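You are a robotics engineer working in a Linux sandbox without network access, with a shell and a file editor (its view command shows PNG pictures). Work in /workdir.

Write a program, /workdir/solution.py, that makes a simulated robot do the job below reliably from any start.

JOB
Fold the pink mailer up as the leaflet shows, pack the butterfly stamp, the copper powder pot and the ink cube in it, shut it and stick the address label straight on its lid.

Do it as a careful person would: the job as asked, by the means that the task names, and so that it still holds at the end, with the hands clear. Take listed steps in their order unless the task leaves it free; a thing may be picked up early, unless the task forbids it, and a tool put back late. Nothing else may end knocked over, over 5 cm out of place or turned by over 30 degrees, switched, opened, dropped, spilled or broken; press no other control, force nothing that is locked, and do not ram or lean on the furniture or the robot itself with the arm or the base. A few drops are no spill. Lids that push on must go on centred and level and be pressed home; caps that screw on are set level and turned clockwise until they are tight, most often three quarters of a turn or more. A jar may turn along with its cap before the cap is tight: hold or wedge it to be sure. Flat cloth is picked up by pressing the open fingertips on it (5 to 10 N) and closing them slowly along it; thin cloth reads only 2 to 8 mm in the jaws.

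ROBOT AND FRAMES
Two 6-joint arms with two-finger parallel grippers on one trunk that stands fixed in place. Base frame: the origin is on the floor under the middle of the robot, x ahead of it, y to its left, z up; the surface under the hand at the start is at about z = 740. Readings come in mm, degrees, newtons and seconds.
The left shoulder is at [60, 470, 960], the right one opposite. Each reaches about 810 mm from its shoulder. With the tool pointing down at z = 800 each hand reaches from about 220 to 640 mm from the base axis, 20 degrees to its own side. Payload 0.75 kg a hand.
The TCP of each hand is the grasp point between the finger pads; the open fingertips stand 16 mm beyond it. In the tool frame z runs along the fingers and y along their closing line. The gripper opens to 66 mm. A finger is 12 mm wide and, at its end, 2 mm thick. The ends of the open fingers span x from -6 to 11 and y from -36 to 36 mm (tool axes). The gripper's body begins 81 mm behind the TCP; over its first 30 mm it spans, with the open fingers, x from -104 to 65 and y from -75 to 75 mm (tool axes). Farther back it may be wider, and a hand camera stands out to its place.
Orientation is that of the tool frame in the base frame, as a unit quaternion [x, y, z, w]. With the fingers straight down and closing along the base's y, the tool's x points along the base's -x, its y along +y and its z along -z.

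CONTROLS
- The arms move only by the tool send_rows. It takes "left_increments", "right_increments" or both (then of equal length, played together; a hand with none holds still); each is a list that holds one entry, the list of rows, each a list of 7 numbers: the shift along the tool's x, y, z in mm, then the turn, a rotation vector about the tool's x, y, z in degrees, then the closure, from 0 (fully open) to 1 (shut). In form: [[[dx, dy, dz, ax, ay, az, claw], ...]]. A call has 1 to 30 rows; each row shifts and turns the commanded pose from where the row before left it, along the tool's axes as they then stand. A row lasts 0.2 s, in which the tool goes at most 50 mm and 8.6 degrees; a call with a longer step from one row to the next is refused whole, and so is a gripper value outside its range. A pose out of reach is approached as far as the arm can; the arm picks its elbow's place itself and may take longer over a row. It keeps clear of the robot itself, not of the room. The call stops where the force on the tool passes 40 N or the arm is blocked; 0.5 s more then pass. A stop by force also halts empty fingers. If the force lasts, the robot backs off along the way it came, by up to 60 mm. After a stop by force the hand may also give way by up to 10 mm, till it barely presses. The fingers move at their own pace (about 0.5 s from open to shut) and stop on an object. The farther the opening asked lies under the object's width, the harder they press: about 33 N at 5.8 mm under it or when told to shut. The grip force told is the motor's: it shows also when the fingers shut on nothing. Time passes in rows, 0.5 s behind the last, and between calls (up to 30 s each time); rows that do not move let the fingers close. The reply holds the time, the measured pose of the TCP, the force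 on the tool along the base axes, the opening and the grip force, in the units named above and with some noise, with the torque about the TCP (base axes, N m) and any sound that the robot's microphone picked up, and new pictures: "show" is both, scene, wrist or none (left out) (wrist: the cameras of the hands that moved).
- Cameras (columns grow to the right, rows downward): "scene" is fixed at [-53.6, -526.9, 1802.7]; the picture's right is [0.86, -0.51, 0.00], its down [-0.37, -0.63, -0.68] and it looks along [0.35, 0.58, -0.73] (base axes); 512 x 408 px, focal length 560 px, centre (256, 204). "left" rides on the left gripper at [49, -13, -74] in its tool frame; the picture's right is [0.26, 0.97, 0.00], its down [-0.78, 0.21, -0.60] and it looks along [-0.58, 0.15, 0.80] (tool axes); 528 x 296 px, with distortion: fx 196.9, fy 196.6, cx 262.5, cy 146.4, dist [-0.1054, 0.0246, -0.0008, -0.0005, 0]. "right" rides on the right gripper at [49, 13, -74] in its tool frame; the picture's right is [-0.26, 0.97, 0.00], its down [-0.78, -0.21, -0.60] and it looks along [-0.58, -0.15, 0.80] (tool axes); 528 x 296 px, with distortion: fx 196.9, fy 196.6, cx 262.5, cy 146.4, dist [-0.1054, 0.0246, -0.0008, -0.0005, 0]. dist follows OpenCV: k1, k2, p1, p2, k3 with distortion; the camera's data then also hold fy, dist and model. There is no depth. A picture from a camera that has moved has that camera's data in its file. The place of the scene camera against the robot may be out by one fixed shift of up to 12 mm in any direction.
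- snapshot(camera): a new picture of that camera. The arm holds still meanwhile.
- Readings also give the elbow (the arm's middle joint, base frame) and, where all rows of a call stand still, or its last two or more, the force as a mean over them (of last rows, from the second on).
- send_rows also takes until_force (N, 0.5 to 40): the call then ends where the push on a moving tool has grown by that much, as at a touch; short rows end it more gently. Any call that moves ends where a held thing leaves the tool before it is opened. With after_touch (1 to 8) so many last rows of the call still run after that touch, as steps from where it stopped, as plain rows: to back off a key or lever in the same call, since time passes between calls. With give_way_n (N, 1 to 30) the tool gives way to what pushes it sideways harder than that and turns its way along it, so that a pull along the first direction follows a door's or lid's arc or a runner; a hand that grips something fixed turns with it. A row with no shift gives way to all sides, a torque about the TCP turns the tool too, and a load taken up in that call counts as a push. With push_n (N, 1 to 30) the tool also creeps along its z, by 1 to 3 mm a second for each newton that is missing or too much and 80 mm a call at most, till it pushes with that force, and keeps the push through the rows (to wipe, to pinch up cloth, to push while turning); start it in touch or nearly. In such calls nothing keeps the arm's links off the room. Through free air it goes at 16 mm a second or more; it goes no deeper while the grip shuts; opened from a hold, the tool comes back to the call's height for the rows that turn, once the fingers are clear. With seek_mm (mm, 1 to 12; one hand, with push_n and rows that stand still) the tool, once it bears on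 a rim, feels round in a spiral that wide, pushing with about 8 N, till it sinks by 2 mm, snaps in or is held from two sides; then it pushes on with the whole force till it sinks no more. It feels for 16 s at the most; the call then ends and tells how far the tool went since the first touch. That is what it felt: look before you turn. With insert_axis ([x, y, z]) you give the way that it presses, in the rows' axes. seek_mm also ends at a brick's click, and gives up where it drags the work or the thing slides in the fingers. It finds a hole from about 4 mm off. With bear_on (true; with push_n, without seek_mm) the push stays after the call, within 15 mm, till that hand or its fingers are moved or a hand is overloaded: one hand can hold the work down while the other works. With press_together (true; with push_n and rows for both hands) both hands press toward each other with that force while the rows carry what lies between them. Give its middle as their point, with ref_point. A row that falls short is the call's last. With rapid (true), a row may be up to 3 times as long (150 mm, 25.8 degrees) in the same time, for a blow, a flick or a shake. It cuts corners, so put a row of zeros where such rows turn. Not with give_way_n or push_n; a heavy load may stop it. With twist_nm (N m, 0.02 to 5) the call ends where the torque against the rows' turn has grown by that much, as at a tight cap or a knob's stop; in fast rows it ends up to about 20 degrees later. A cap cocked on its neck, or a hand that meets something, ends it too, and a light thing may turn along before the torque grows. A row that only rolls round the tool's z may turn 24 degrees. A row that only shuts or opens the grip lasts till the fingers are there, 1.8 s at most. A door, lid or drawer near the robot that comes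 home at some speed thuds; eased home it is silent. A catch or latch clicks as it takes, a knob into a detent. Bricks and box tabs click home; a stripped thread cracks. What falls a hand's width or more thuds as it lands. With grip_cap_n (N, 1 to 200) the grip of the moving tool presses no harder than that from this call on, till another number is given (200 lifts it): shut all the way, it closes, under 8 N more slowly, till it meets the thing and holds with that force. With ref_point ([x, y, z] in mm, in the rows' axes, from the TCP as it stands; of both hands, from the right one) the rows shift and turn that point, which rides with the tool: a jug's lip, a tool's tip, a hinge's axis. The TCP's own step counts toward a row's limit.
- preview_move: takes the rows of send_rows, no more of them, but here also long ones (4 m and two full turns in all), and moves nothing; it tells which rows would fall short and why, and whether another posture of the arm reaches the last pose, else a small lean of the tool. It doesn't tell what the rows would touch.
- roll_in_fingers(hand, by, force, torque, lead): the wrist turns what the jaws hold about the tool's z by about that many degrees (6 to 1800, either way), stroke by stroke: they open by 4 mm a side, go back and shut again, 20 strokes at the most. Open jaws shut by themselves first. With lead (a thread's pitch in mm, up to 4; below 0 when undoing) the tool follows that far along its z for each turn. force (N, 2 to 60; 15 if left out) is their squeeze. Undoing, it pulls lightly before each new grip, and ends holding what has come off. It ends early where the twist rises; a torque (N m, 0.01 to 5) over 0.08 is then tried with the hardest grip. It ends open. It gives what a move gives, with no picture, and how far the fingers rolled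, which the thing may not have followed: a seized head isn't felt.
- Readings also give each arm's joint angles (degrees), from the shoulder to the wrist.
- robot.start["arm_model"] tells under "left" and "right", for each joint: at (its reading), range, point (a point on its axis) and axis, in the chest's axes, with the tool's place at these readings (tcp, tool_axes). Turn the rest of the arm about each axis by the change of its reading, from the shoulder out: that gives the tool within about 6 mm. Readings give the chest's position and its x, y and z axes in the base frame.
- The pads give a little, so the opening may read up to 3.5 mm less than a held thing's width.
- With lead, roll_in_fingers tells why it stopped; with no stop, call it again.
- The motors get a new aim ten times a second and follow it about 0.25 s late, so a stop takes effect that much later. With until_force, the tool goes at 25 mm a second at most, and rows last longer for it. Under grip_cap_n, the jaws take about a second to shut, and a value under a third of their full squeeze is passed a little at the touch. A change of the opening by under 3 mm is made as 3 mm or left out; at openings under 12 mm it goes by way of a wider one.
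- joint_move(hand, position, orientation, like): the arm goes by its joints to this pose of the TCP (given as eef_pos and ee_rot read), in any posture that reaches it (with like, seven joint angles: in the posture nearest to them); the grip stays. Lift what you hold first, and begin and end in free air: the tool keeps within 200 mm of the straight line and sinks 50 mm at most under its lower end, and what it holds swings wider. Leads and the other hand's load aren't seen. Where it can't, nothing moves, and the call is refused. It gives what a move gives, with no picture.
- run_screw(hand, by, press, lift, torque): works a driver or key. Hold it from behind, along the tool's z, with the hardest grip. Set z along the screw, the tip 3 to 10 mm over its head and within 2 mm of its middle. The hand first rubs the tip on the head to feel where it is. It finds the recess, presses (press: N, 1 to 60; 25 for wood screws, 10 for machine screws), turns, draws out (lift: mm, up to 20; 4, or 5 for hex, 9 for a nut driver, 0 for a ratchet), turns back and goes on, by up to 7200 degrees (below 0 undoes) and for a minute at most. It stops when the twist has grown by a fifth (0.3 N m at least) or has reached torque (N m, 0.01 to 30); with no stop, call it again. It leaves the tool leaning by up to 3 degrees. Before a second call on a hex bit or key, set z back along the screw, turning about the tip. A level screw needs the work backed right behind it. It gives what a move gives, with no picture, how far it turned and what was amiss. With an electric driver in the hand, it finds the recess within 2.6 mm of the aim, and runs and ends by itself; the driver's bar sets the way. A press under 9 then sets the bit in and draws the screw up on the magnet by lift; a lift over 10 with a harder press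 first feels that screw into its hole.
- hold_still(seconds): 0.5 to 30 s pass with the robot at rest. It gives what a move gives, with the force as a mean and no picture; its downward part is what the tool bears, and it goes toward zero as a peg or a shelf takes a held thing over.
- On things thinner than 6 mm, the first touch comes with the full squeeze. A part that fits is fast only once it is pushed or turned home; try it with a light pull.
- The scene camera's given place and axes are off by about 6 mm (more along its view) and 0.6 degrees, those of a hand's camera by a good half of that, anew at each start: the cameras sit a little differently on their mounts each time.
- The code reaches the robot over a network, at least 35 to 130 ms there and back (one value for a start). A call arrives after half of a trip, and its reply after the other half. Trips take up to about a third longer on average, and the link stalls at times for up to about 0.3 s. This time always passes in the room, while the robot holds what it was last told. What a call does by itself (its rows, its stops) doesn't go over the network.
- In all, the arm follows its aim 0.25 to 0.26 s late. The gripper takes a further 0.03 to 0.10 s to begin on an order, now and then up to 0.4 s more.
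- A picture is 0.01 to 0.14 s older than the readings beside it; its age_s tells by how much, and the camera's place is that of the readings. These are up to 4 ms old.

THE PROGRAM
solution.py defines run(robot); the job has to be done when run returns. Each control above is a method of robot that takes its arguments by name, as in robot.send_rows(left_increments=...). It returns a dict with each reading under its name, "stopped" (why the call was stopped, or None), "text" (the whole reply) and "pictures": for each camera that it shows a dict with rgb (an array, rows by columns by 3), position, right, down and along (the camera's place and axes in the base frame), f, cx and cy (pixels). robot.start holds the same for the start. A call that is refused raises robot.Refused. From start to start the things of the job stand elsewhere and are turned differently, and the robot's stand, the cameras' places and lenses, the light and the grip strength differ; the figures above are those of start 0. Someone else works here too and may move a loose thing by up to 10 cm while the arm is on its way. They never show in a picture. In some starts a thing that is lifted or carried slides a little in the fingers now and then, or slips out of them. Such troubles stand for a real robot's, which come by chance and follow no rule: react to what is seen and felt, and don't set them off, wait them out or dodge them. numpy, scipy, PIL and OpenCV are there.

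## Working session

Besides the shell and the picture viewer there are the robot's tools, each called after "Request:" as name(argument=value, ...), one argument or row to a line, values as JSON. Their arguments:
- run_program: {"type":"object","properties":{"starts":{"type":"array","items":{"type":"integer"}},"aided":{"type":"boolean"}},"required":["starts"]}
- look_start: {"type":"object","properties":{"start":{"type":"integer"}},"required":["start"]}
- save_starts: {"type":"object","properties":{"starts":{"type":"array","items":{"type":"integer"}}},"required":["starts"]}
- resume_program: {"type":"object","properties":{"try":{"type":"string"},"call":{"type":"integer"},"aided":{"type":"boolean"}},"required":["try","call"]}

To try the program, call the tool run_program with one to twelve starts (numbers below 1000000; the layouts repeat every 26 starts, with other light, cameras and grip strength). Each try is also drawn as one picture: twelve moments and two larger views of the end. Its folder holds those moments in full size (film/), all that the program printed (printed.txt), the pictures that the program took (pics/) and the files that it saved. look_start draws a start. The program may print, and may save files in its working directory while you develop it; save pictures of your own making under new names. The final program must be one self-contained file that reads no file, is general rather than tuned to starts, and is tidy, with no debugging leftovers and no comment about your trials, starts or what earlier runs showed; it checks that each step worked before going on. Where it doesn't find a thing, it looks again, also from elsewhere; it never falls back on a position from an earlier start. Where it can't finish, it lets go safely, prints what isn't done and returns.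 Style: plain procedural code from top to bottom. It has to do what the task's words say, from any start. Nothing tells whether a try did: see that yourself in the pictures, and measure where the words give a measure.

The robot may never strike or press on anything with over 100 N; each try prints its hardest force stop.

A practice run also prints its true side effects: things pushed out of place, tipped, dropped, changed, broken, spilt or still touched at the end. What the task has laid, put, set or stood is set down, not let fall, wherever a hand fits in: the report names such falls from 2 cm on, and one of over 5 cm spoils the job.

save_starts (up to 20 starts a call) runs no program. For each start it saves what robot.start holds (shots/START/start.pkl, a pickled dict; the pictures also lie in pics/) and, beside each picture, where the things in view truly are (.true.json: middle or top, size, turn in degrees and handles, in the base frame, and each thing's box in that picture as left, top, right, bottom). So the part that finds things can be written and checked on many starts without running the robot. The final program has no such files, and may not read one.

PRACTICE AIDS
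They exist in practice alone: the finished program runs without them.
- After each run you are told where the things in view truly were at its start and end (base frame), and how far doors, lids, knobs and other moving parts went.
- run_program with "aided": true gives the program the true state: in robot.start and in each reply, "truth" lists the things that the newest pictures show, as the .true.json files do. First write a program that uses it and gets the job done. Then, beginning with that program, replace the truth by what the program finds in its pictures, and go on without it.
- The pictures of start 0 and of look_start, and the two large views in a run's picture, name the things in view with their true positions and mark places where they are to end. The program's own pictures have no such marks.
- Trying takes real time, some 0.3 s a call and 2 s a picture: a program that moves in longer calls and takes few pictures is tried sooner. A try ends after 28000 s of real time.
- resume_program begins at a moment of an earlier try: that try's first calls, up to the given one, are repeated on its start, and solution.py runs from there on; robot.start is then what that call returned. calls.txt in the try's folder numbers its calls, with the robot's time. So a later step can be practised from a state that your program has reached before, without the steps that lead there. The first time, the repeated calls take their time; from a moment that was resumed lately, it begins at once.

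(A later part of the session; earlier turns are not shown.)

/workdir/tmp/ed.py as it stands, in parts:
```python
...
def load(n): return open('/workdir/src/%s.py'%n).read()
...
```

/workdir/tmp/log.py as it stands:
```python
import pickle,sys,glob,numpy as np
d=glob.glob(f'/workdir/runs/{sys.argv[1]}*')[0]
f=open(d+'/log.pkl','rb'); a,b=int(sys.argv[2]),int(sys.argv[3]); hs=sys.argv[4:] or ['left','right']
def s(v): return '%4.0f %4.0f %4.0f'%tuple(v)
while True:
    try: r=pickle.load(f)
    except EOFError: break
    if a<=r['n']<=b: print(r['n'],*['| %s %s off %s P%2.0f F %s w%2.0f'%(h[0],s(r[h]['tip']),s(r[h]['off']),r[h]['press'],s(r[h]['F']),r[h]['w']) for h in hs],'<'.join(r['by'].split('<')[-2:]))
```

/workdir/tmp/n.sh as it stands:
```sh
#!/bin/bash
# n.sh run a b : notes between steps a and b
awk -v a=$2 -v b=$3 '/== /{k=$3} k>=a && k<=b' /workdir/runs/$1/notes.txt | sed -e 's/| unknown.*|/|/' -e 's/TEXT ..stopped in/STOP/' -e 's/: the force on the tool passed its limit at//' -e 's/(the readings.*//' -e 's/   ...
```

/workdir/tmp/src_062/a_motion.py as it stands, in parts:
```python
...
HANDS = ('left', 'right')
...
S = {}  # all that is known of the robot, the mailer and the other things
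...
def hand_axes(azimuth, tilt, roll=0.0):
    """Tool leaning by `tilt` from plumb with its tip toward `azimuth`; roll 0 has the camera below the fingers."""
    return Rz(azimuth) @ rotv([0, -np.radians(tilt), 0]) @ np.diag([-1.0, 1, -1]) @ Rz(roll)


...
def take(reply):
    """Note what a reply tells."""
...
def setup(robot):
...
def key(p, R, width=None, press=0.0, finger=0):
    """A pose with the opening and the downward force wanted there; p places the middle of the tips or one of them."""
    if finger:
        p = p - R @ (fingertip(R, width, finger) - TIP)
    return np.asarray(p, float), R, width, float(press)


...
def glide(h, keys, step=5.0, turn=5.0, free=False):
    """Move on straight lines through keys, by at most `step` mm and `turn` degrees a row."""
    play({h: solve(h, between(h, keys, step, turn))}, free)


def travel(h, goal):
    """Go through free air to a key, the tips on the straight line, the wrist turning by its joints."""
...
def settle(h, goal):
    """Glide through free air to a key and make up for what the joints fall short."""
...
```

View /workdir/tmp/m.png

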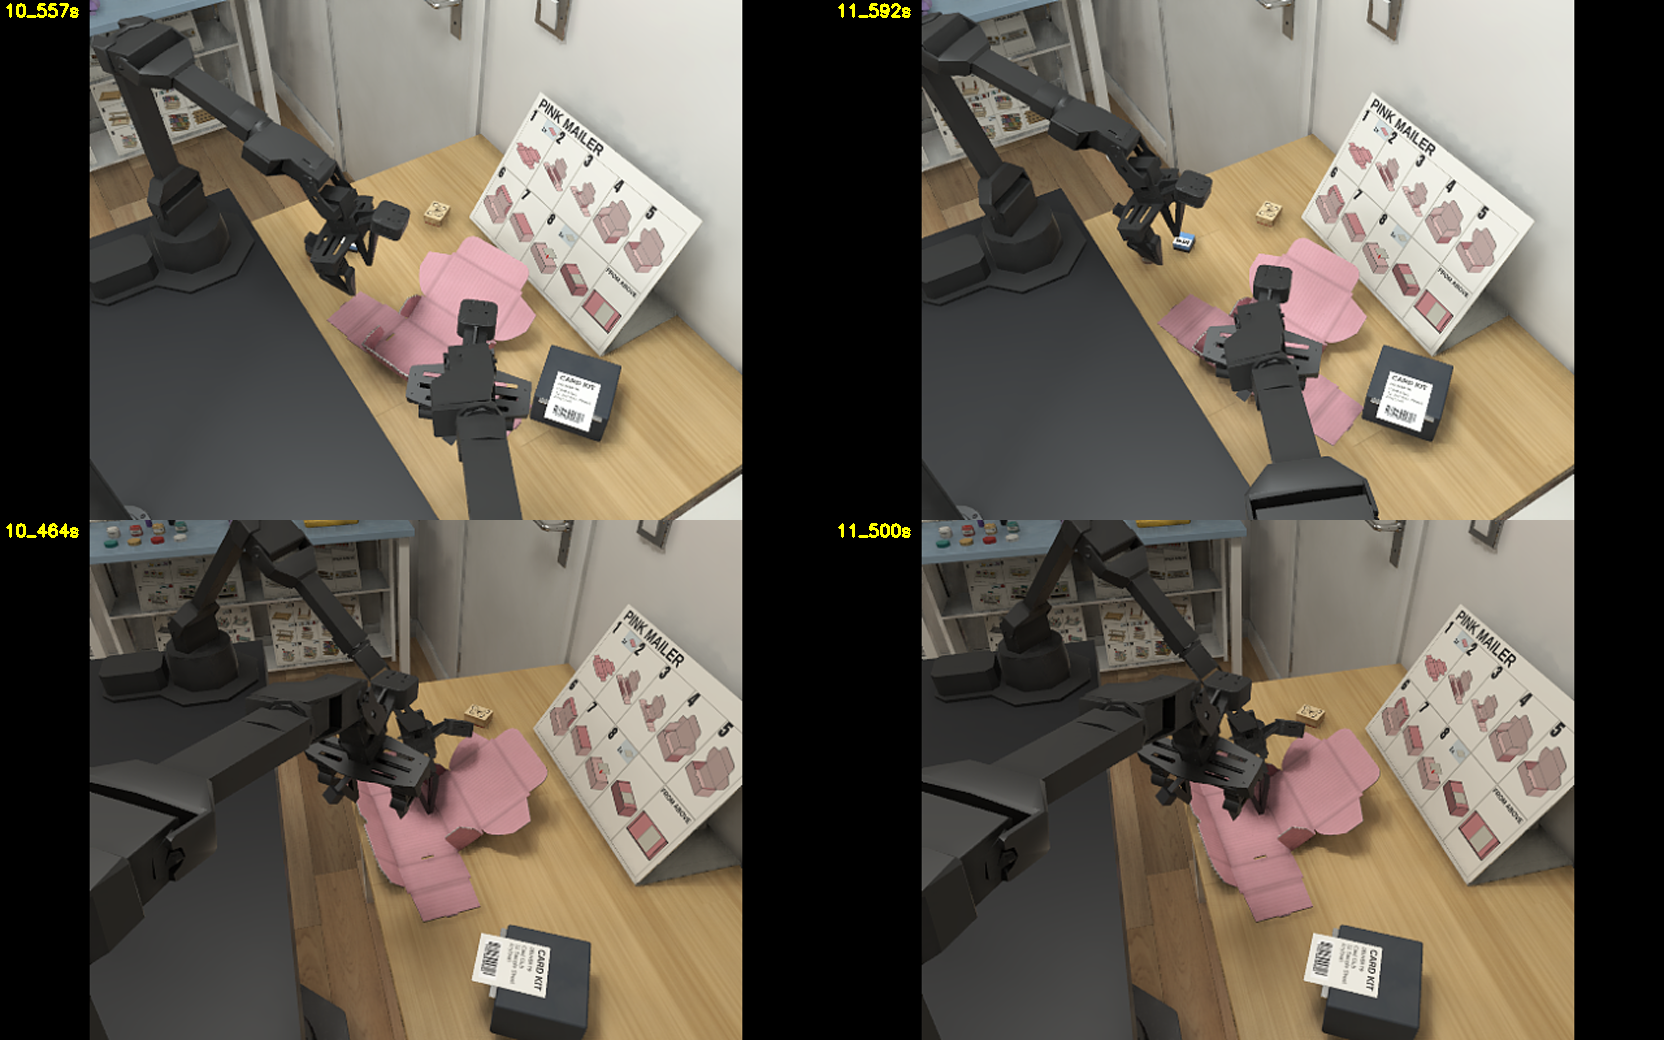

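```bash
cd /workdir && grep TEXT runs/063_start5/notes.txt; python3 - <<'E'
import pickle,numpy as np
np.set_printoptions(precision=1,suppress=True,linewidth=200)
def show(run,a,b,h):
    f=open(f'runs/{run}/log.pkl','rb')
    while True:
        try: r=pickle.load(f)
        except EOFError: break
        if a<=r['n']<=b: print(r['n'],h[0],np.degrees(r[h]['q']),np.degrees(r[h]['q']-r[h]['aim']),r[h]['off'],r[h]['F'],r[h]['press'],r['by'][-60:])
show('063_start5',144,160,'right')
show('063_start5',144,153,'left')
E
cat src/a_motion.py > solution.py; cat >> solution.py <<'E'
PANELS={}
def run(robot):
    np.set_printoptions(precision=1,suppress=True,linewidth=200)
    setup(robot)
    h='right'
    def tell(tag):
        print(tag, *['| %s cmd %s read %s dq %s' % (k[0], S[k]['cmd'][0], S[k]['read'][0], np.degrees(S[k]['q']-S[k]['aim'])) for k in HANDS])
    travel('left', key([330,250,900], hand_axes(-30,20), 66))
    travel(h, key([330,-150,900], hand_axes(30,20), 66)); settle(h, key([330,-150,880], hand_axes(30,20), 66)); tell('there')
    r=robot.preview_move(right_increments=[[[0,0,0,0,0,0,0]]]); print({k:v for k,v in r.items() if k!='pictures'})
    r=robot.preview_move(right_increments=[[[0,0,-900,0,0,0,0]]]); print({k:v for k,v in r.items() if k!='pictures'})
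    p,R=S[h]['cmd']
    r=take(robot.joint_move(hand=h, position=p.tolist(), orientation=Rotation.from_matrix(R).as_quat().tolist())); print(r['text'][:200]); tell('jm')
    glide(h,[key([330,-150,920], hand_axes(30,20), 66)],15); glide(h,[key([330,-150,880], hand_axes(30,20), 66)],15); tell('again')
E
```

```text
 146 TEXT ['stopped in row 1 (right hand): the force on the tool passed its limit at 40 N (the readings are from after the stop); the commanded pose is now the measured one']
144 r [53.  42.1 92.5 33.3 22.8 22.1] [-0.5 -0.2  0.1  0.5  0.1 -0.5] [2.1 3.6 1.6] [-1.3  2.6 24.2] 18.0 glide<turn_ear<fold_back_wall:1089
145 r [53.  42.1 92.4 33.2 22.9 22.2] [-0.5 -0.2  0.1  0.4  0.1 -0.4] [2.  3.7 1.8] [ 0.3  1.3 27.6] 18.0 glide<let_go<release<aside<fold_back_wall:1090
146 r [53.1 41.8 92.4 33.6 22.9 22. ] [-0.4 -0.5  0.   0.8  0.2 -0.6] [-0.   3.1  4.7] [-0.3  0.5  0.1] 18.0 grip<let_go<release<aside<fold_back_wall:1090
147 r [53.1 41.8 92.4 33.4 23.  22.1] [-0.4 -0.5  0.   0.6  0.2 -0.5] [0.3 3.1 4.5] [-2.1 -0.   1.4] 18.0 glide<let_go<release<aside<fold_back_wall:1090
148 r [53.1 41.9 92.4 33.5 23.  22. ] [-0.4 -0.4  0.1  0.7  0.2 -0.6] [0.5 3.1 4.2] [-2.   0.5  1.6] 18.0 travel<aside<fold_back_wall:1090
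152 r [52.9 37.6 91.7 32.  23.1 24.9] [-0.6 -3.3 -0.8  0.8 -0.8  0.5] [-11.9  16.7  38. ] [-6.8  4.9 -6.4] 0.0 glide<rise<descend<pin<fold_back_wall:1084
153 r [ 64.1  39.5  93.2 -49.5  25.2 101. ] [-0.1 -1.  -1.7 -1.8  1.3  1.2] [-8.9 11.3 20. ] [-1.3  1.2  3.2] 0.0 travel<descend<pin<fold_back_wall:1084
154 r [ 64.1  39.5  95.  -49.8  23.5 101.4] [-0.  -1.2  0.  -1.7 -0.2  1.1] [-4.7  3.9 13.1] [-1.6  0.5  2.8] 0.0 glide<settle<descend<pin<fold_back_wall:1084
155 r [ 64.2  39.6  94.9 -48.7  23.8 100.7] [ 0.  -1.1 -0.  -0.6  0.1  0.4] [-3.6  2.2 11.1] [1.3 0.1 2.1] 0.0 glide<settle<descend<pin<fold_back_wall:1084
156 r [ 64.3  39.7  94.9 -48.2  23.5 100.8] [ 0.1 -1.  -0.1 -0.1 -0.2  0.6] [-4.7  0.9 10.3] [ 2.2 -2.   3.3] 0.0 glide<settle<descend<pin<fold_back_wall:1084
157 r [ 64.3  41.6  94.7 -49.   23.4 102.2] [ 0.1 -0.4 -0.1  1.   0.5 -0.1] [-1.  -0.9  3.8] [ 4.1 -3.2  9. ] 8.0 glide<pin<fold_back_wall:1084
158 r [ 62.1  42.7  92.1 -45.7  22.7  97. ] [ 0.1 -0.5  0.2  0.8 -0.2  0.1] [-1.6 -1.2  3.9] [-1.  -0.5  8.1] 8.0 glide<make_room<pin<fold_back_wall:1084
159 r [ 62.1  42.8  92.1 -45.3  22.8  96.7] [ 0.  -0.5  0.1  1.2 -0.  -0.1] [-1.2 -1.1  3.6] [ 2.5  0.7 16.8] 18.0 glide<pin<fold_back_wall:1084
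144 l [44.  40.9 83.8 -9.6 50.5 48.3] [-0.   0.1  0.5  0.  -0.2  0.1] [-2.  -2.3 -3.2] [-7.4 -8.5 -2.4] 1.0 glide<turn_ear<fold_back_wall:1089
145 l [44.  40.9 83.5 -9.4 50.9 48.3] [-0.1  0.1  0.2  0.3  0.2  0. ] [-1.8 -2.2 -2.2] [-4.4 -5.8 -8.6] 0.0 glide<let_go<release<aside<fold_back_wall:1090
146 l [44.  40.9 83.3 -9.4 51.2 48.1] [-0.   0.1 -0.   0.2  0.6 -0.2] [-1.5 -1.8 -1.1] [-5.2 -5.3  0.3] 0.0 grip<let_go<release<aside<fold_back_wall:1090
147 l [44.8 35.5 83.5 -8.8 58.1 48. ] [0.1 1.7 0.3 0.4 0.4 0.1] [ -3.1  -6.8 -16.1] [-0.8 -0.3 -6.4] 0.0 glide<let_go<release<aside<fold_back_wall:1090
148 l [ 49.4  -4.  118.2  -1.9  52.9   0.3] [0.2 1.2 0.2 0.3 0.3 0.6] [-0.8 -3.4 -9. ] [7.7 6.9 0.3] 0.0 travel<aside<fold_back_wall:1090
152 l [ 49.6  -4.1 118.4  -2.1  52.9   0.3] [ 0.2  0.1  0.2 -0.1  0.1  0.1] [-0.3 -1.8 -2. ] [ 5.   5.6 -0.5] 0.0 glide<rise<descend<pin<fold_back_wall:1084
153 l [ 49.7  -4.2 118.5  -2.2  52.8   0.5] [ 0.3  0.   0.3 -0.2 -0.1  0.2] [-0.4 -2.2 -2. ] [ 5.   4.  -0.5] 0.0 travel<descend<pin<fold_back_wall:1084
```

Request:
run_program(
  starts=[5],
  aided=true,
)

```text
start 5: the program ran to its end; ended at 13 s after 9 calls; force stops 0; side effects: none; picture: runs/064_start5/film.png
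truly, at the start (base frame, mm): pink mailer middle [389.0, 17.0, 741.0], turned -90.0 degrees; butterfly stamp middle [602.0, 315.0, 752.0], turned -46.0 degrees; pink mailer inside top [393.0, 17.0, 743.0], turned -90.0 degrees; copper powder pot middle [434.0, 269.0, 758.0], turned 44.0 degrees; ink cube middle [339.0, 267.0, 750.0], turned 86.0 degrees; address label middle [443.0, -284.0, 815.0], turned -119.0 degrees; pink mailer left inner wall middle [388.0, 190.0, 741.0], turned to 0.0 degrees (shut 90.0, open 0.0); pink mailer left wall top middle [388.0, 161.0, 741.0], turned to -0.0 degrees (shut 90.0, open 0.0); pink mailer left outer wall middle [388.0, 132.0, 741.0], turned to -0.0 degrees (shut 90.0, open 0.0); pink mailer left back ear middle [465.0, 124.0, 741.0], turned to 0.0 degrees (shut 90.0, open 0.0); pink mailer left front ear middle [312.0, 123.0, 741.0], turned to -0.0 degrees (shut 90.0, open 0.0); pink mailer front wall middle [311.0, 16.0, 741.0], turned to 0.0 degrees (shut 90.0, open 0.0); pink mailer right front ear middle [313.0, -91.0, 741.0], turned to -0.0 degrees (shut 90.0, open 0.0); pink mailer left lid wing middle [543.0, 114.0, 741.0], turned to 0.0 degrees (shut 90.0, open 0.0); pink mailer right outer wall middle [390.0, -98.0, 741.0], turned to -0.0 degrees (shut 90.0, open 0.0); pink mailer right wall top middle [390.0, -128.0, 741.0], turned to -0.0 degrees (shut 90.0, open 0.0)
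truly, at the end (base frame, mm): pink mailer middle [389.0, 17.0, 741.0], turned -90.0 degrees; butterfly stamp middle [602.0, 315.0, 752.0], turned -46.0 degrees; pink mailer inside top [393.0, 17.0, 743.0], turned -90.0 degrees; copper powder pot middle [434.0, 269.0, 758.0], turned 44.0 degrees; ink cube middle [339.0, 267.0, 750.0], turned 86.0 degrees; address label middle [443.0, -284.0, 815.0], turned -119.0 degrees; pink mailer right inner wall middle [390.0, -157.0, 741.0], turned to 0.0 degrees (shut 90.0, open 0.0); pink mailer right front ear middle [313.0, -91.0, 741.0], turned to -0.0 degrees (shut 90.0, open 0.0); pink mailer right wall top middle [390.0, -128.0, 741.0], turned to -0.0 degrees (shut 90.0, open 0.0); pink mailer right outer wall middle [390.0, -98.0, 741.0], turned to -0.0 degrees (shut 90.0, open 0.0); pink mailer left inner wall middle [388.0, 190.0, 741.0], turned to 0.0 degrees (shut 90.0, open 0.0); pink mailer left wall top middle [388.0, 161.0, 741.0], turned to -0.0 degrees (shut 90.0, open 0.0); pink mailer right back ear middle [466.0, -90.0, 741.0], turned to 0.0 degrees (shut 90.0, open 0.0); pink mailer left front ear middle [312.0, 123.0, 741.0], turned to -0.0 degrees (shut 90.0, open 0.0); pink mailer left outer wall middle [388.0, 132.0, 741.0], turned to -0.0 degrees (shut 90.0, open 0.0); pink mailer front wall middle [311.0, 16.0, 741.0], turned to 0.0 degrees (shut 90.0, open 0.0)
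truly, parts that move: pink mailer left inner wall turns from 90 (shut) to 0 (open) degrees: 0 at the start, 0 to 0 on the way, 0 at the end; pink mailer left wall top turns from 90 (shut) to 0 (open) degrees: -0 at the start, -0 to -0 on the way, -0 at the end; pink mailer left outer wall turns from 90 (shut) to 0 (open) degrees: -0 at the start, -0 to -0 on the way, -0 at the end; pink mailer left back ear turns from 90 (shut) to 0 (open) degrees: 0 at the start, 0 to 0 on the way, 0 at the end; pink mailer left front ear turns from 90 (shut) to 0 (open) degrees: -0 at the start, -0 to -0 on the way, -0 at the end; pink mailer front wall turns from 90 (shut) to 0 (open) degrees: 0 at the start, 0 to 0 on the way, 0 at the end; pink mailer right front ear turns from 90 (shut) to 0 (open) degrees: -0 at the start, -0 to -0 on the way, -0 at the end; pink mailer left lid wing turns from 90 (shut) to 0 (open) degrees: 0 at the start, 0 to 0 on the way, 0 at the end
 0.0], 'pivot': [311.0, -69.0, 741.0], 'now': -0.0, 'shut_open': [90.0, 0.0]}, {'name': 'pink mailer right inner wall', 'centre': [390.0, -157.0, 741.0], 'handles': [[390.0, -176.0, 741.0]], 'moves': 'turns', 'axis': [-1.0, -0.01, 0.0], 'pivot': [390.0, -131.0, 741.0], 'now': 0.0, 'shut_open': [90.0, 0.0]}, {'name': 'pink mailer right wall top', 'centre': [390.0, -128.0, 741.0], 'moves': 'turns', 'axis': [-1.0, -0.01, 0.0], 'pivot': [390.0, -125.0, 741.0], 'now': -0.0, 'shut_open': [90.0, 0.0]}, {'name': 'pink mailer right outer wall', 'centre': [390.0, -98.0, 741.0], 'moves': 'turns', 'axis': [-1.0, -0.01, 0.0], 'pivot': [390.0, -72.0, 741.0], 'now': -0.0, 'shut_open': [90.0, 0.0]}, {'name': 'pink mailer left inner wall', 'centre': [388.0, 190.0, 741.0], 'handles': [[388.0, 209.0, 741.0]], 'moves': 'turns', 'axis':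 [1.0, 0.01, 0.0], 'pivot': [388.0, 165.0, 741.0], 'now': 0.0, 'shut_open': [90.0, 0.0]}, {'name': 'pink mailer left wall top', 'centre': [388.0, 161.0, 741.0], 'moves': 'turns', 'axis': [1.0, 0.01, 0.0], 'pivot': [388.0, 158.0, 741.0], 'now': -0.0, 'shut_open': [90.0, 0.0]}, {'name': 'pink mailer right back ear', 'centre': [466.0, -90.0, 741.0], 'handles': [[463.0, -107.0, 741.0]], 'moves': 'turns', 'axis': [-1.0, -0.01, 0.0], 'pivot': [468.0, -68.0, 741.0], 'now': 0.0, 'shut_open': [90.0, 0.0]}, {'name': 'pink mailer left front ear', 'centre': [312.0, 123.0, 741.0], 'handles': [[315.0, 141.0, 741.0]], 'moves': 'turns', 'axis': [1.0, 0.01, 0.0], 'pivot': [310.0, 101.0, 741.0], 'now': -0.0, 'shut_open': [90.0, 0.0]}, {'name': 'pink mailer left outer wall', 'centre': [388.0, 132.0, 741.0], 'moves': 'turns', 'axis': [1.0, 0.01, 0.0], 'pivot': [388.0, 105.0, 741.0], 'now': -0.0, 'shut_open': [90.0, 0.0]}, {'name': 'pink mailer front wall', 'centre': [311.0, 16.0, 741.0], 'moves': 'turns', 'axis': [-0.01, 1.0, 0.0], 'pivot': [337.0, 16.0, 741.0], 'now': 0.0, 'shut_open': [90.0, 0.0]}]}
t: 9.1
left_eef_pos: [327.6, 251.9, 915.2]
left_ee_rot: [0.256, 0.952, -0.042, 0.164]
left_wrist_force: [5.0, -3.9, -1.1]
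left_torque: [0.12, 0.22, 0.07]
left_gripper_width: 65.9
left_gripper_force: 0
jm | l cmd [326.9 251.1 917.6] read [327.6 251.9 915.2] dq [ 0.1 -0.1  0.2 -0.1  0.1  0.1] | r cmd [ 328.3 -153.9  887.7] read [ 327.8 -153.1  887.3] dq [-0.2  1.1  0.1  0.2 -0.1 -0.3]
again | l cmd [326.9 251.1 917.6] read [327.4 251.8 915.3] dq [ 0.2 -0.2  0.2 -0.2 -0.   0.3] | r cmd [ 329.1 -154.   888.1] read [ 327.8 -154.2  887.5] dq [-0.4  1.   0.3  0.7 -0.1 -0.9]
```

```bash
cd /workdir && cut -c1-420 runs/064_start5/printed.txt | head -8; tmp/n.sh 063_start14 11 19 210
```

```text
there | l cmd [326.9 251.1 917.6] read [327.6 251.9 915.2] dq [ 0.1 -0.1  0.2 -0.1  0.1  0.1] | r cmd [ 328.3 -153.9  887.7] read [ 328.4 -151.3  896.1] dq [-0.  -0.   0.1 -0.1 -0.1  0.2]
{'stopped': None, 'text': 'every row is in reach', 'every row is in reach': '', 'truth': [{'name': 'pink mailer', 'centre': [389.0, 17.0, 741.0], 'size': [176.0, 103.0, 3.0], 'yaw': -90.0, 'tilt': 0, 'foot_top_z': [740.0, 743.0]}, {'name': 'butterfly stamp', 'centre': [602.0, 315.0, 752.0], 'size': [50.0, 40.0, 24.0], 'yaw': -46.0, 'tilt': 0, 'foot_top_z': [740.0, 764.0]}, {'name': 'pink mailer inside', 'top': [393.0
{'stopped': None, 'text': 'right hand would fall short: row 1 (row 1: joint 5 at its end (1 is at the shoulder); short by 452.0 mm and 0.0 degrees; no clear posture reaches the last pose from here)', 'right hand would fall short': 'row 1 (row 1: joint 5 at its end (1 is at the shoulder); short by 452.0 mm and 0.0 degrees; no clear posture reaches the last pose from here)', 'truth': [{'name': 'pink mailer', 'centre': 
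t: 9.1
left_eef_pos: [327.6, 251.9, 915.2]
left_ee_rot: [0.256, 0.952, -0.042, 0.164]
left_wrist_force: [5.0, -3.9, -1.1]
left_torque: [0.12, 0.22, 0.07]
 272 == 11 crease the left side
 286 [351 6 -85] Lfe=88 Rfe=89 Lbe=90 F=85 | moved [ 5.6 0.7 -1.2] | crease_side:1205
 295 [351 6 -87] Rbe=88 Rfe=89 B=80 F=85 | moved [ 0 0 -1.8] | crease_side:1205
 302 probe heeled [-0 -1 -0] Rbe=87 Rout=6 Rfe=89 Lfe=88 B=80 T=6 | l off [-1 0 -1] w65.7 r off [ 2 -1 -0] w1.8 
 306 probe up [-3 -3 2] Rbe=91 Lin=4 Ltop=6 Rfe=89 Lfe=89 Lout=85 | l off [-0 5 1] w65.7 r off [ 2 -1 -0] w1.8 
 308 probe 70 [-4 -3 2] Rbe=91 Lin=13 Ltop=78 Rfe=89 Lfe=106 Lout=92 Lbe=100 | l off [2 5 4] w41.7 r off [ 2 -1 -0] w1.8 
 311 probe 118 [-4 -3 2] Rbe=91 Lin=36 Ltop=96 Lout=90 Lfe=90 Rfe=89 Lbe=92 F=85 | l off [5 4 7] w9.6 r off [1 1 1] w1.8 
 316 [347 3 -85] Rbe=91 Rfe=89 B=92 F=86 Lin=16 | moved [-4 -3 1.4] | crease_side:1221
 316 == 12 roll the left side over
 320 [346 2 -86] Rbe=89 Rfe=89 B=79 F=86 Lin=16 | moved [-1 -1 -1.1] | roll_side:1228
 325 probe over [ 0 0 -0] Rbe=89 Lin=16 Ltop=65 Lfe=95 Lout=91 Rfe=89 Lbe=96 | l off [ 7 -1 9] w37.8 r off [2 1 0] w1.8 
 327 STOP row 8 (left hand) 40 N 
 336 [346 -1 -88] Rbe=88 Rfe=89 B=92 F=85 Lin=14 | moved [-0 -3 -1.8] | 
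 340 [344 -1 -89] Rbe=88 Rfe=89 B=79 F=85 Lin=14 | moved [-2 0 -1.1] | roll_side:1228
 346 probe over [-1 0 -0] Rbe=89 Ltop=62 Lin=19 Lfe=99 Lout=91 Rfe=89 Lbe=96 | l off [ 4 -2 7] w36.6 r off [ 1 -1 0] w1.8 
 348 STOP row 12 (left hand) 40 N 
 357 [335 -9 -86] Rbe=93 Rfe=90 B=92 F=84 Lin=16 Lbe=92 | moved [-9 -8 3.3] | 
 361 [333 -9 -88] Rbe=88 Rfe=89 B=78 F=84 Lin=16 | moved [-2 0 -1.8] | roll_side:1228
 366 probe over [-1 0 -0] Rbe=89 Ltop=77 Lin=24 Lfe=89 Lout=87 Rfe=89 Lbe=92 | l off [-0 -4 -2] w37.8 r off [ 1 -1 0] w1.8 
 369 probe curl [-3 -1 -2] Rbe=88 Lfe=92 Lin=55 Lout=90 Ltop=98 Lbe=91 Rfe=89 | l off [ 2 -9 6] w30.0 r off [ 1 -2 1] w1.8 
 372 probe pinch [-3 -1 -2] Rbe=88 Lfe=90 Lin=107 Lout=90 Ltop=73 Lbe=90 Rfe=89 | l off [-4 -6 -0] w8.4 r off [ 2 -2 1] w1.8 
 376 probe pushed [-4 -1 -1] Rbe=88 Lfe=90 Lin=105 Lout=90 Ltop=75 Lbe=90 Rfe=89 | l off [-1 -3 -1] w9.0 r off [ 1 -2 1] w1.8 
 380 probe free [-7 -1 0] Rbe=90 Ltop=77 Lfe=90 Rfe=89 Lin=102 Lout=90 Lbe=90 | l off [ 2 -4 -1] w32.7 r off [ 1 -3 1] w1.8 
 383 TEXT ['heard: click']
 395 [326 -9 -87] Ltop=90 Rfe=89 Lout=90 Lin=90 Rbe=91 Lfe=89 Lbe=89 | moved [-7 0 1] | roll_side:1267
 395 == 13 crease the right side
 402 [326 -10 -87] Lfe=90 Lin=91 Lout=90 Ltop=90 F=89 B=90 Rfe=89 | moved [-0 -1 0.1] | crease_side:1205
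 409 probe heeled [-0 1 0] Lfe=89 Lin=91 Lout=90 Ltop=90 Rfe=89 Rbe=91 F=89 T=6 | l off [ 1 0 -1] w8.4 r off [-1 2 2] w66.0 
 413 probe up [0 0 0] Lfe=89 Lin=91 Lout=90 Ltop=90 Rin=4 Rtop=5 Rfe=89 Rout=89 F=89 | l off [ 1 0 -1] w8.4 r off [-2 -4 0] w66.0 
 415 probe 70 [0 0 0] Lfe=90 Lin=91 Lout=90 Ltop=90 Rin=10 Rtop=87 F=89 Rfe=90 Rout=90 Rbe=91 | l off [ 2 0 -1] w8.4 r off [-3 -4 1] w41.7 
 417 probe 118 [0 0 0] Lfe=90 Lin=91 Lout=90 Ltop=90 Rin=36 Rfe=89 Rtop=99 Rout=89 F=89 Rbe=90 | l off [ 2 0 -1] w8.4 r off [-4 -5 2] w9.9 
 422 [326 -11 -87] Lfe=90 Lin=91 Lout=90 Ltop=90 F=89 B=90 Rin=16 Rfe=89 | moved [-0 -1 0] | crease_side:1221
 422 == 14 roll the right side over
 425 [326 -11 -87] Lfe=90 Lin=91 Lout=90 Ltop=90 F=89 B=90 Rin=16 Rfe=89 | moved [0 0 0] | roll_side:1228
 431 probe over [ 0 0 -0] Lfe=90 Lin=91 Lout=90 Ltop=90 Rin=16 Rtop=64 Rfe=90 Rout=90 Rbe=90 | l off [ 2 0 -1] w8.4 r off [-6 -2 9] w36.6 
 432 STOP row 13 (right hand) 40 N 
 441 [327 -10 -86] Lfe=90 Lin=90 Lout=90 Ltop=90 F=89 B=89 Rfe=89 Rbe=91 | moved [1 1 0.7] | 
 444 [327 -10 -86] Lfe=90 Lin=90 Lout=90 Ltop=90 F=89 B=89 Rfe=89 Rbe=91 | moved [0 0 0] | roll_side:1228
 449 probe over [ 0 0 -0] Lfe=90 Lin=90 Lout=90 Rtop=77 Ltop=90 Rin=20 Rfe=89 Rout=86 Rbe=91 | l off [ 2 1 -1] w8.4 r off [ 1 -0 1] w37.5 
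 451 probe curl [0 0 0] Rin=57 Lfe=90 Rout=89 Rfe=89 Lin=90 Lout=90 Ltop=90 Rtop=98 Rbe=90 F=89 | l off [ 2 1 -1] w8.4 r off [-1 -2 5] w29.1 
 454 probe pinch [ 0 0 -0] Rin=106 Rout=90 Lfe=90 Rfe=90 Lin=90 Lout=90 Ltop=90 Rtop=75 Rbe=90 F=89 | l off [ 2 1 -1] w8.4 r off [ 5 -0 0] w8.1 
 458 probe pushed [ 0 0 -1] Rin=106 Rout=90 Lfe=90 Rfe=90 Lin=90 Lout=90 Ltop=90 Rtop=74 Rbe=90 F=89 | l off [ 2 1 -1] w8.4 r off [ 0 -0 -0] w8.7 
 462 probe free [ 0 0 -1] Lfe=90 Lin=90 Lout=90 Ltop=91 Rtop=78 Rin=101 Rout=90 Rfe=89 Rbe=89 | l off [ 2 1 -1] w8.4 r off [-0 -1 -1] w32.7 
 466 TEXT ['heard: click']
 473 [327 -11 -87] Lfe=90 Lin=90 Lout=90 Ltop=91 F=89 B=89 Rin=85 Rtop=94 Rfe=89 | moved [-0 -1 -0.7] | roll_side:1267
 473 == 15 place the tray
 483 [395 -0 -87] Ltop=90 Rtop=94 Lout=90 Lin=89 Rout=90 Rin=85 | moved [-0.4 -0.3 -0 ] | place_tray:1280
 483 == 16 pack the butterfly stamp
 489 spot butterfly stamp (array([352.7, 256.7, 764 ]), np.float64(49.97620531340803)) tilt 0 moved [0 0 0] in box [-259 -27.2 24 ] 136.71091309169964
 500 [395 -0 -87] Ltop=90 Lout=90 Lin=89 Rtop=94 Rout=90 F=89 | moved [0 0 0] | pack:1292
 509 STOP row 1 (left hand) 40 N 
 512 spot butterfly stamp (array([400.6, -35.3, 767 ]), np.float64(93.97620531340803)) tilt 0 moved [ 4.2 -4.1 0.2] in box [35.3 4 27 ] -179.3252227718379
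 513 == 17 pack the copper powder pot
 523 spot copper powder pot (array([432.7, 250.6, 776 ]), np.float64(-67.02379468659197)) tilt 0 moved [0 0 0] in box [-248.4 52.5 36 ] 19.6747772281621
 539 [412 -4 -84] Ltop=90 Lout=90 Lin=90 Rtop=94 tuck=16 Rout=90 Rin=85 | moved [17 -4 2.5] | 
 549 spot copper powder pot (array([431.7, 250.6, 776 ]), np.float64(-67.02379468659197)) tilt 0 moved [-1 0 0] in box [-251.6 45.9 36 ] 17.15474073472393
 553 STOP row 3 (left hand) 55 N 
 561 [412 -4 -84] Ltop=90 Rtop=94 tuck=16 Lout=90 Lin=90 Rout=90 Rin=85 | moved [0 0 0] | 
 568 spot copper powder pot (array([431.7, 250.6, 776 ]), np.float64(-67.02379468659197)) tilt 0 moved [0 0 0] in box [-251.6 45.9 36 ] 17.15474073472393
 581 [412 -4 -84] Ltop=90 Lout=90 Lin=90 Rtop=94 tuck=16 F=90 Rout=90 | moved [ 0 0 -0] | pack:1292
 593 spot copper powder pot (array([439.6, 29.6, 779 ]), np.float64(-34.02379468659197)) tilt 0 moved [10.3 1 0.2] in box [-31 31.3 39 ] 50.174083326564414
 594 == 18 pack the ink cube
 602 spot ink cube (array([522.7, 241.6, 760.5]), np.float64(-45.02379468659197)) tilt 0 moved [0 0 0] in box [-233.5 135.4 20.5] 39.174083326564414
 613 [414 -2 -87] Ltop=90 Lout=90 Lin=90 Rtop=94 tuck=47 F=90 Rout=90 | moved [ 2 2 -2.5] | pack:1292
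 623 spot ink cube (array([385.6, 21.7, 763.5]), np.float64(2.9762053134080304)) tilt 0 moved [-2.4 -2.6 -0.3] in box [-25.6 -26.6 23.5] 89.6747772281621
 624 == 19 fold the flaps of the lid
 628 [415 -2 -87] Ltop=90 tuck=59 Rtop=94 Lout=90 Lin=90 Rout=90 Rin=85 | moved [ 1 -0 -0] | fold_lid_flaps:1324
 666 [ 390 -50 -108] tuck=104 Rtop=94 Rout=90 Lwing=72 Ltop=90 F=90 B=90 Lout=90 | moved [-25 -48 -21.3] | fold_lid_flaps:1336
 671 [ 390 -50 -108] Rtop=94 tuck=104 Lwing=72 Rout=90 Ltop=90 Rin=85 Lout=90 Lin=90 | moved [0 0 0] | fold_lid_flaps:1324
 703 [ 354 -79 -134] tuck=104 Rtop=94 Rout=90 Rin=85 B=90 Lwing=72 Ltop=90 F=90 | moved [-36 -29 -25.8] | fold_lid_flaps:1336
 708 [ 354 -79 -134] tuck=104 Rtop=94 Rout=90 Rin=85 F=90 Lwing=72 Ltop=90 B=90 | moved [0 0 0] | fold_lid_flaps:1324
 712 [ 354 -79 -134] tuck=104 Rtop=94 F=90 Lwing=72 Rout=90 Rin=85 Ltop=90 Lin=90 | moved [ 0 0 -0] | 
```

```bash
cd /workdir && tmp/n.sh 063_start16 5 12 170 | grep -v "== \|fold_front_wall\|right_front"; python3 tmp/log.py 063_start14 501 512 left | cut -c1-150;  python3 tmp/log.py 063_start14 628 664 | cut -c1-170
```

```text
 120 [316 -22 -93] Rbe=92 Lbe=91 | moved [ 1.2 -1.7 -1.6] | fold_back_wall:1085
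 128 probe stroke [-2 1 1] Lbe=90 Rbe=92 B=64 | l off [-8 6 1] w1.8 r off [0 1 3] w0.0 
 136 [316 -22 -93] Rbe=92 B=27 Lbe=90 | moved [0 0 0] | fold_back_wall:1092
 149 [402 16 -95] Rbe=92 B=24 Lbe=90 | moved [ 2.1 1.4 -1.8] | fold_back_wall:1085
 156 probe stroke [-2 -0 1] Lbe=90 Rbe=92 B=87 | l off [-7 6 4] w1.8 r off [-4 -0 5] w0.0 
 164 [401 15 -95] Rbe=92 B=40 Lbe=90 | moved [-1 -1 0] | fold_back_wall:1092
 167 [401 15 -95] Rbe=92 B=40 Lbe=90 | moved [0 0 0] | start_front_wall:1100
 179 [401 15 -95] Lbe=90 Lout=3 B=36 Rbe=92 T=14 | moved [-0.5 -0.9 -0 ] | start_front_wall:1106
 198 [403 14 -93] B=36 F=44 Lbe=90 Rbe=92 | moved [ 2.5 -0.1 2.3] | start_front_wall:1116
 230 [402 15 -93] F=84 B=36 Lfe=-39 Lbe=90 Rfe=-39 Rbe=92 | moved [-1 1 0] | fold_front_ear:1141
 243 [401 16 -93] F=80 Rfe=89 B=36 Lfe=-39 Lbe=90 Rbe=92 | moved [-1 1 0] | fold_front_ear:1148
 254 [401 15 -93] F=80 Rfe=89 B=36 Rbe=92 Lfe=-38 Lbe=90 | moved [ 0 -1 0] | fold_front_ear:1141
 265 [400 14 -93] F=79 Rfe=89 Lfe=86 B=36 Rbe=92 Lbe=90 | moved [-1 -1 0] | fold_front_ear:1148
 298 [387 -54 -93] Lfe=86 Rfe=89 F=89 Rbe=92 Lbe=90 | moved [ 2.2 6.4 -0 ] | crease_side:1205
 308 [385 -59 -95] Rbe=89 B=80 F=89 Lbe=90 Lfe=86 Rfe=89 | moved [-2 -5 -1.8] | crease_side:1205
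 313 probe heeled [-1 -1 -0] Rbe=88 Rout=5 Lfe=86 B=80 T=5 | l off [-3 2 -2] w66.0 r off [ 6 -0 -4] w1.8 
 317 probe up [-5 -2 2] Rbe=92 Lin=5 Ltop=6 Lfe=89 Lout=83 Lbe=90 | l off [-3 1 -4] w66.0 r off [ 5 0 -3] w1.8 
 319 probe 70 [-5 -2 3] Rbe=92 Lin=26 Ltop=75 Lfe=97 Lout=91 Lbe=94 F=89 | l off [-2 3 1] w42.0 r off [ 5 0 -3] w1.8 
 322 probe 118 [-9 -3 -0] Rbe=90 Lin=36 Ltop=99 Lout=89 Lfe=89 Lbe=91 F=89 | l off [3 1 5] w9.9 r off [ 4 -0 -2] w1.8 
 327 [376 -62 -95] Rbe=90 Rfe=89 B=92 F=89 Lin=16 Lbe=90 | moved [-9 -3 -0.4] | crease_side:1221
 331 [373 -63 -98] Rbe=88 Rfe=89 B=78 F=89 Lin=16 Lbe=90 | moved [-3 -1 -2.9] | roll_side:1228
 336 probe over [-1 -0 0] Rbe=88 Lin=16 Ltop=70 Lout=89 Lfe=89 Rfe=89 Lbe=94 | l off [7 0 9] w37.4 r off [ 3 -1 -3] w1.8 
 338 STOP row 15 (left hand) 40 N 
 347 [ 368 -66 -100] Rbe=87 Rfe=89 B=92 F=88 Lbe=88 | moved [-5 -3 -2.5] | 
 351 [ 364 -67 -104] Rbe=87 Rfe=89 B=78 F=88 Lbe=88 | moved [-4 -1 -3.4] | roll_side:1228
 357 probe over [-0 1 -0] Rbe=87 Lin=16 Ltop=80 Lout=84 Lfe=89 Rfe=89 Lbe=88 | l off [3 2 9] w37.2 r off [ 3 -2 -2] w1.8 
 360 probe curl [-1 -2 -5] Rbe=85 Ltop=99 Lin=17 Lout=91 Rfe=87 Lfe=90 Lbe=92 | l off [13 15 48] w30.8 r off [ 6 -0 -2] w1.8 
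 364 probe pinch [-8 -2 -2] Rbe=89 Lin=24 Ltop=85 Rfe=87 Lfe=86 Lout=55 Lbe=89 | l off [-1 5 4] w0.0 r off [ 5 -1 -2] w1.8 
 368 probe pushed [-8 -2 -2] Rbe=89 Lin=24 Ltop=92 Lfe=84 Rfe=87 Lout=48 Lbe=89 | l off [-5 -1 -6] w0.0 r off [ 5 -1 -2] w1.8 
 372 probe free [-8 -2 -2] Rbe=88 Lin=20 Ltop=71 Rfe=87 Lout=64 Lfe=86 Lbe=89 | l off [-0 1 0] w33.0 r off [ 5 -1 -2] w1.8 
 382 [ 356 -69 -106] Rbe=88 Rfe=87 B=92 F=88 Lbe=88 | moved [-8 -2 -1.9] | roll_side:1267
 385 [ 356 -69 -106] Rbe=88 Rfe=87 B=92 F=88 Lbe=88 | moved [0 0 0] | roll_side:1228
 390 STOP row 7 (left hand) 40 N 
 399 [ 358 -72 -107] Rbe=88 Rfe=87 B=92 F=88 Lbe=91 | moved [ 2 -3 -1.1] | 
 402 [ 358 -72 -107] Rbe=88 Rfe=87 B=92 F=88 Lbe=91 | moved [0 0 0] | roll_side:1228
 408 probe over [ 0 0 -0] Rbe=88 Lfe=86 Rfe=87 Lbe=91 Lin=15 Lout=23 Ltop=51 | l off [ 0 0 -2] w49.7 r off [ 7 0 -2] w1.8 
 410 probe curl [-0 1 -0] Rbe=88 Lfe=87 Lbe=91 Lout=24 Rfe=87 Ltop=51 Lin=15 | l off [1 0 3] w29.7 r off [ 7 0 -2] w1.8 
 413 probe pinch [-0 1 -0] Rbe=88 Lfe=94 Lout=24 Lbe=91 Rfe=87 Ltop=51 Lin=15 | l off [-3 -0 -1] w3.1 r off [ 7 0 -2] w1.8 
 417 probe pushed [-0 1 -0] Rbe=88 Lfe=92 Lout=24 Lbe=91 Rfe=87 Ltop=51 Lin=15 | l off [-2 0 -1] w2.6 r off [ 7 0 -2] w1.8 
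 421 probe free [ 1 1 -0] Rbe=87 Rfe=87 Lfe=86 Lin=15 Lbe=91 Lout=24 Ltop=51 | l off [-3 2 -1] w33.4 r off [ 7 0 -2] w1.8 
 431 [ 359 -71 -107] Rbe=87 Rfe=87 B=92 F=88 Lbe=91 | moved [ 1 1 -0.5] | roll_side:1267
501 | l   30  -25   79 off   -1    0   -6 P 0 F  -17   -6   -1 w49 glide<pack:1294
502 | l   32    0   71 off    1    0   -1 P 0 F  -18   -8    1 w49 settle<pack:1295
503 | l   29   -0   68 off   -2   -0   -4 P 0 F   21    8   -4 w49 settle<pack:1295
504 | l   32   -0   73 off    1   -0    1 P 0 F   12    5   -3 w49 settle<pack:1295
505 | l   38   12   58 off    7   12   38 P 0 F  -10   -3   22 w49 set_down<pack:1296
506 | l   29   -3   12 off   -2   -3   -7 P 0 F  -13   -3   17 w49 set_down<pack:1296
507 | l   28   -4   13 off   -2   -4   -7 P 0 F  -12   -4    2 w49 set_down<pack:1296
508 | l   32    1   12 off    1    1    2 P 2 F  -16   -7   22 w49 set_down<pack:1296
509 | l   31    2   12 off    0    2    2 P 2 F  -11   -6    1 w56 set_down<pack:1296
510 | l   34    4   89 off    3    5   14 P 0 F    5    3   -6 w59 set_down<pack:1296
511 | l   33  -21   99 off    2   -1    9 P 0 F   17    8   -3 w66 glide<pack:1298
629 | l -155  -73  201 off    0    0    1 P 0 F    1    1   -5 w66 | r  144 -104  221 off    1    5   -4 P 0 F   -1    1   -6 w66 pinch<fold_lid_flaps:1325
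630 | l -154  -72  203 off    1    1    3 P 0 F    3    2   -2 w66 | r   16   52  222 off    6   -2   -3 P 0 F    9  -14   -4 w40 pinch<fold_lid_flaps:1325
631 | l -154  -72  203 off    1    1    3 P 0 F    4    2   -3 w66 | r   12   56  223 off    1    2   -2 P 0 F   10  -14   -4 w40 pinch<fold_lid_flaps:1325
632 | l -154  -72  204 off    1    1    4 P 0 F    4    2   -2 w66 | r   10   55  138 off    0    1    3 P 0 F   -1    1    6 w40 pinch<fold_lid_flaps:1325
633 | l -154  -72  204 off    1    1    4 P 0 F    3    2   -2 w66 | r    9   53  135 off   -1   -1    1 P 0 F    5   -8    4 w40 pinch<fold_lid_flaps:1325
634 | l -154  -72  204 off    1    1    4 P 0 F    3    3   -2 w66 | r    9   54  134 off   -1   -0   -0 P 0 F    2   -5    4 w40 pinch<fold_lid_flaps:1325
635 | l -154  -72  205 off    1    1    5 P 0 F    3    3   -3 w66 | r   10   55  133 off    0    0   -1 P 0 F    1   -3    6 w 5 pinch<fold_lid_flaps:1325
636 | l -154  -72  205 off    1    1    5 P 0 F    3    3   -2 w66 | r    9   56  133 off   -1    2   -1 P 6 F   -6    8   18 w 5 pinch<fold_lid_flaps:1325
637 | l -105   80  174 off   -3    1    4 P 0 F   -6  -10    1 w 0 | r    9   56  133 off   -1    2   -1 P 6 F   -4    4   16 w 5 fold_wing<fold_lid_flaps:1326
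638 | l -104   82  174 off   -1    3    4 P 0 F   -5  -10    1 w 0 | r    9   56  133 off   -1    2   -1 P 6 F   -3    4   16 w 5 fold_wing<fold_lid_flaps:1326
639 | l -103   78  112 off   -0   -1   -2 P 0 F   -2   -4    3 w 0 | r    9   56  133 off   -1    1   -1 P 6 F   -2    3   16 w 5 fold_wing<fold_lid_flaps:1326
640 | l -102   80  114 off    0    1   -0 P 0 F    1   -2   -5 w 0 | r    9   56  133 off   -1    1   -1 P 6 F   -4    3   16 w 5 fold_wing<fold_lid_flaps:1326
641 | l  -56   60  113 off   -9    5   -1 P 0 F  -23  -15    6 w20 | r   23   68  132 off   13   14   -2 P 6 F    4    7   15 w 5 fold_wing<fold_lid_flaps:1326
642 | l  -56   60  113 off   -8    5   -1 P 0 F  -18  -11    6 w20 | r   24   69  132 off   14   15   -2 P 6 F    4    7   17 w 5 fold_wing<fold_lid_flaps:1326
643 | l  -56   60  113 off   -8    5   -1 P 6 F  -14   -7   14 w20 | r   24   69  132 off   14   14   -2 P 6 F    5    6   16 w 5 glide<fold_lid_flaps:1327
644 | l  -55   60  113 off   -7    4   -1 P 6 F  -13   -6   14 w20 | r   24   69  132 off   14   14   -2 P 0 F   11   -4   -5 w 5 let_go<fold_lid_flaps:1328
645 | l  -52   54  100 off   -5   -1  -14 P 6 F   -1    2    4 w 0 | r   13   59  134 off    3    5   -0 P 0 F    3   -3   -2 w30 let_go<fold_lid_flaps:1328
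646 | l  -52   53   99 off   -4   -2  -15 P 6 F   -1    2    4 w 0 | r   77   55  214 off    4    0  -10 P 0 F   -5    8   -2 w30 let_go<fold_lid_flaps:1328
647 | l  -52   52   99 off   -5   -3  -15 P 6 F   -1    0    4 w 0 | r  105   79  165 off    2    0   -5 P 0 F    1   -0    4 w 0 fold_wing<fold_lid_flaps:1329
648 | l  -52   52   98 off   -5   -3  -16 P 6 F   -1    1    2 w 0 | r  104   80  115 off    2    1    1 P 0 F    1    1    5 w 0 fold_wing<fold_lid_flaps:1329
649 | l  -52   52   98 off   -5   -3  -16 P 6 F   -1    0    3 w 0 | r  102   78  114 off   -0   -0   -0 P 0 F   -0    2    2 w 0 fold_wing<fold_lid_flaps:1329
650 | l  -52   52   97 off   -5   -4  -17 P 6 F   -1    0    2 w 0 | r   47   54  113 off   -0   -1   -1 P 0 F    7  -11    1 w 8 fold_wing<fold_lid_flaps:1329
651 | l  -52   51   97 off   -5   -4  -17 P 6 F   -2   -2    3 w 0 | r   47   54  114 off   -1   -1   -0 P 0 F    3   -3    3 w 0 fold_wing<fold_lid_flaps:1329
652 | l  -52   51   96 off   -5   -4  -17 P 6 F   -1   -1    3 w 0 | r  126   36  110 off    0   -1   -5 P 0 F   -4    9   -5 w43 leave_wing<fold_lid_flaps:1330
653 | l  -52   51   96 off   -5   -4  -18 P 6 F   -0   -1    2 w 0 | r  126   37  165 off    0   -1   -5 P 0 F   -1    1   -6 w43 leave_wing<fold_lid_flaps:1330
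654 | l  -52   51   96 off   -5   -4  -18 P 6 F   -1   -1    2 w 0 | r  127   37  224 off    1    0   -1 P 0 F   -1    1   -6 w43 descend<fold_lid_flaps:1331
655 | l  -52   51   96 off   -4   -4  -18 P 6 F   -1   -1    2 w 0 | r   -0   81  228 off   -0    0    3 P 0 F   11  -15   -3 w 0 descend<fold_lid_flaps:1331
656 | l  -52   51   95 off   -5   -4  -19 P 6 F   -0   -1    2 w 0 | r    1   81  180 off    1   -0   -7 P 0 F   -5    5    4 w 0 descend<fold_lid_flaps:1331
657 | l  -52   51   95 off   -5   -4  -19 P 6 F   -2   -1    2 w 0 | r    0   82  187 off    1    1    1 P 0 F   -2    4   -5 w 0 descend<fold_lid_flaps:1331
658 | l  -52   51   95 off   -5   -4  -19 P 6 F   -1   -2    1 w 0 | r   -1   25  141 off   -1    0    7 P 0 F    8  -10    1 w 0 glide<fold_lid_flaps:1332
659 | l  -52   51   94 off   -5   -5  -20 P 6 F   -2   -2    2 w 0 | r    0   34  224 off    0    0    2 P 0 F   -0   -0   -5 w 0 glide<fold_lid_flaps:1333
660 | l -126   38  112 off    0    1   -2 P 0 F    6    9   -6 w43 | r    0   34  226 off    0    1    4 P 0 F   -0    1   -4 w 0 leave_wing<fold_lid_flaps:1335
661 | l -127   38  168 off   -1    0   -2 P 0 F   -0   -0   -6 w43 | r    0   34  227 off    0    1    5 P 0 F   -4    4   -3 w 0 leave_wing<fold_lid_flaps:1335
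662 | l -154  -71  201 off    0    1    1 P 0 F    8    7   -1 w66 | r    0   35  229 off    0    1    7 P 0 F   -4    4   -1 w 0 look<fold_lid_flaps:1336
663 | l -155  -72  201 off   -1   -1    0 P 0 F    7    5   -1 w66 | r  145  -90  202 off    0   -2    2 P 0 F   -8    8    0 w66 look<fold_lid_flaps:1336
```

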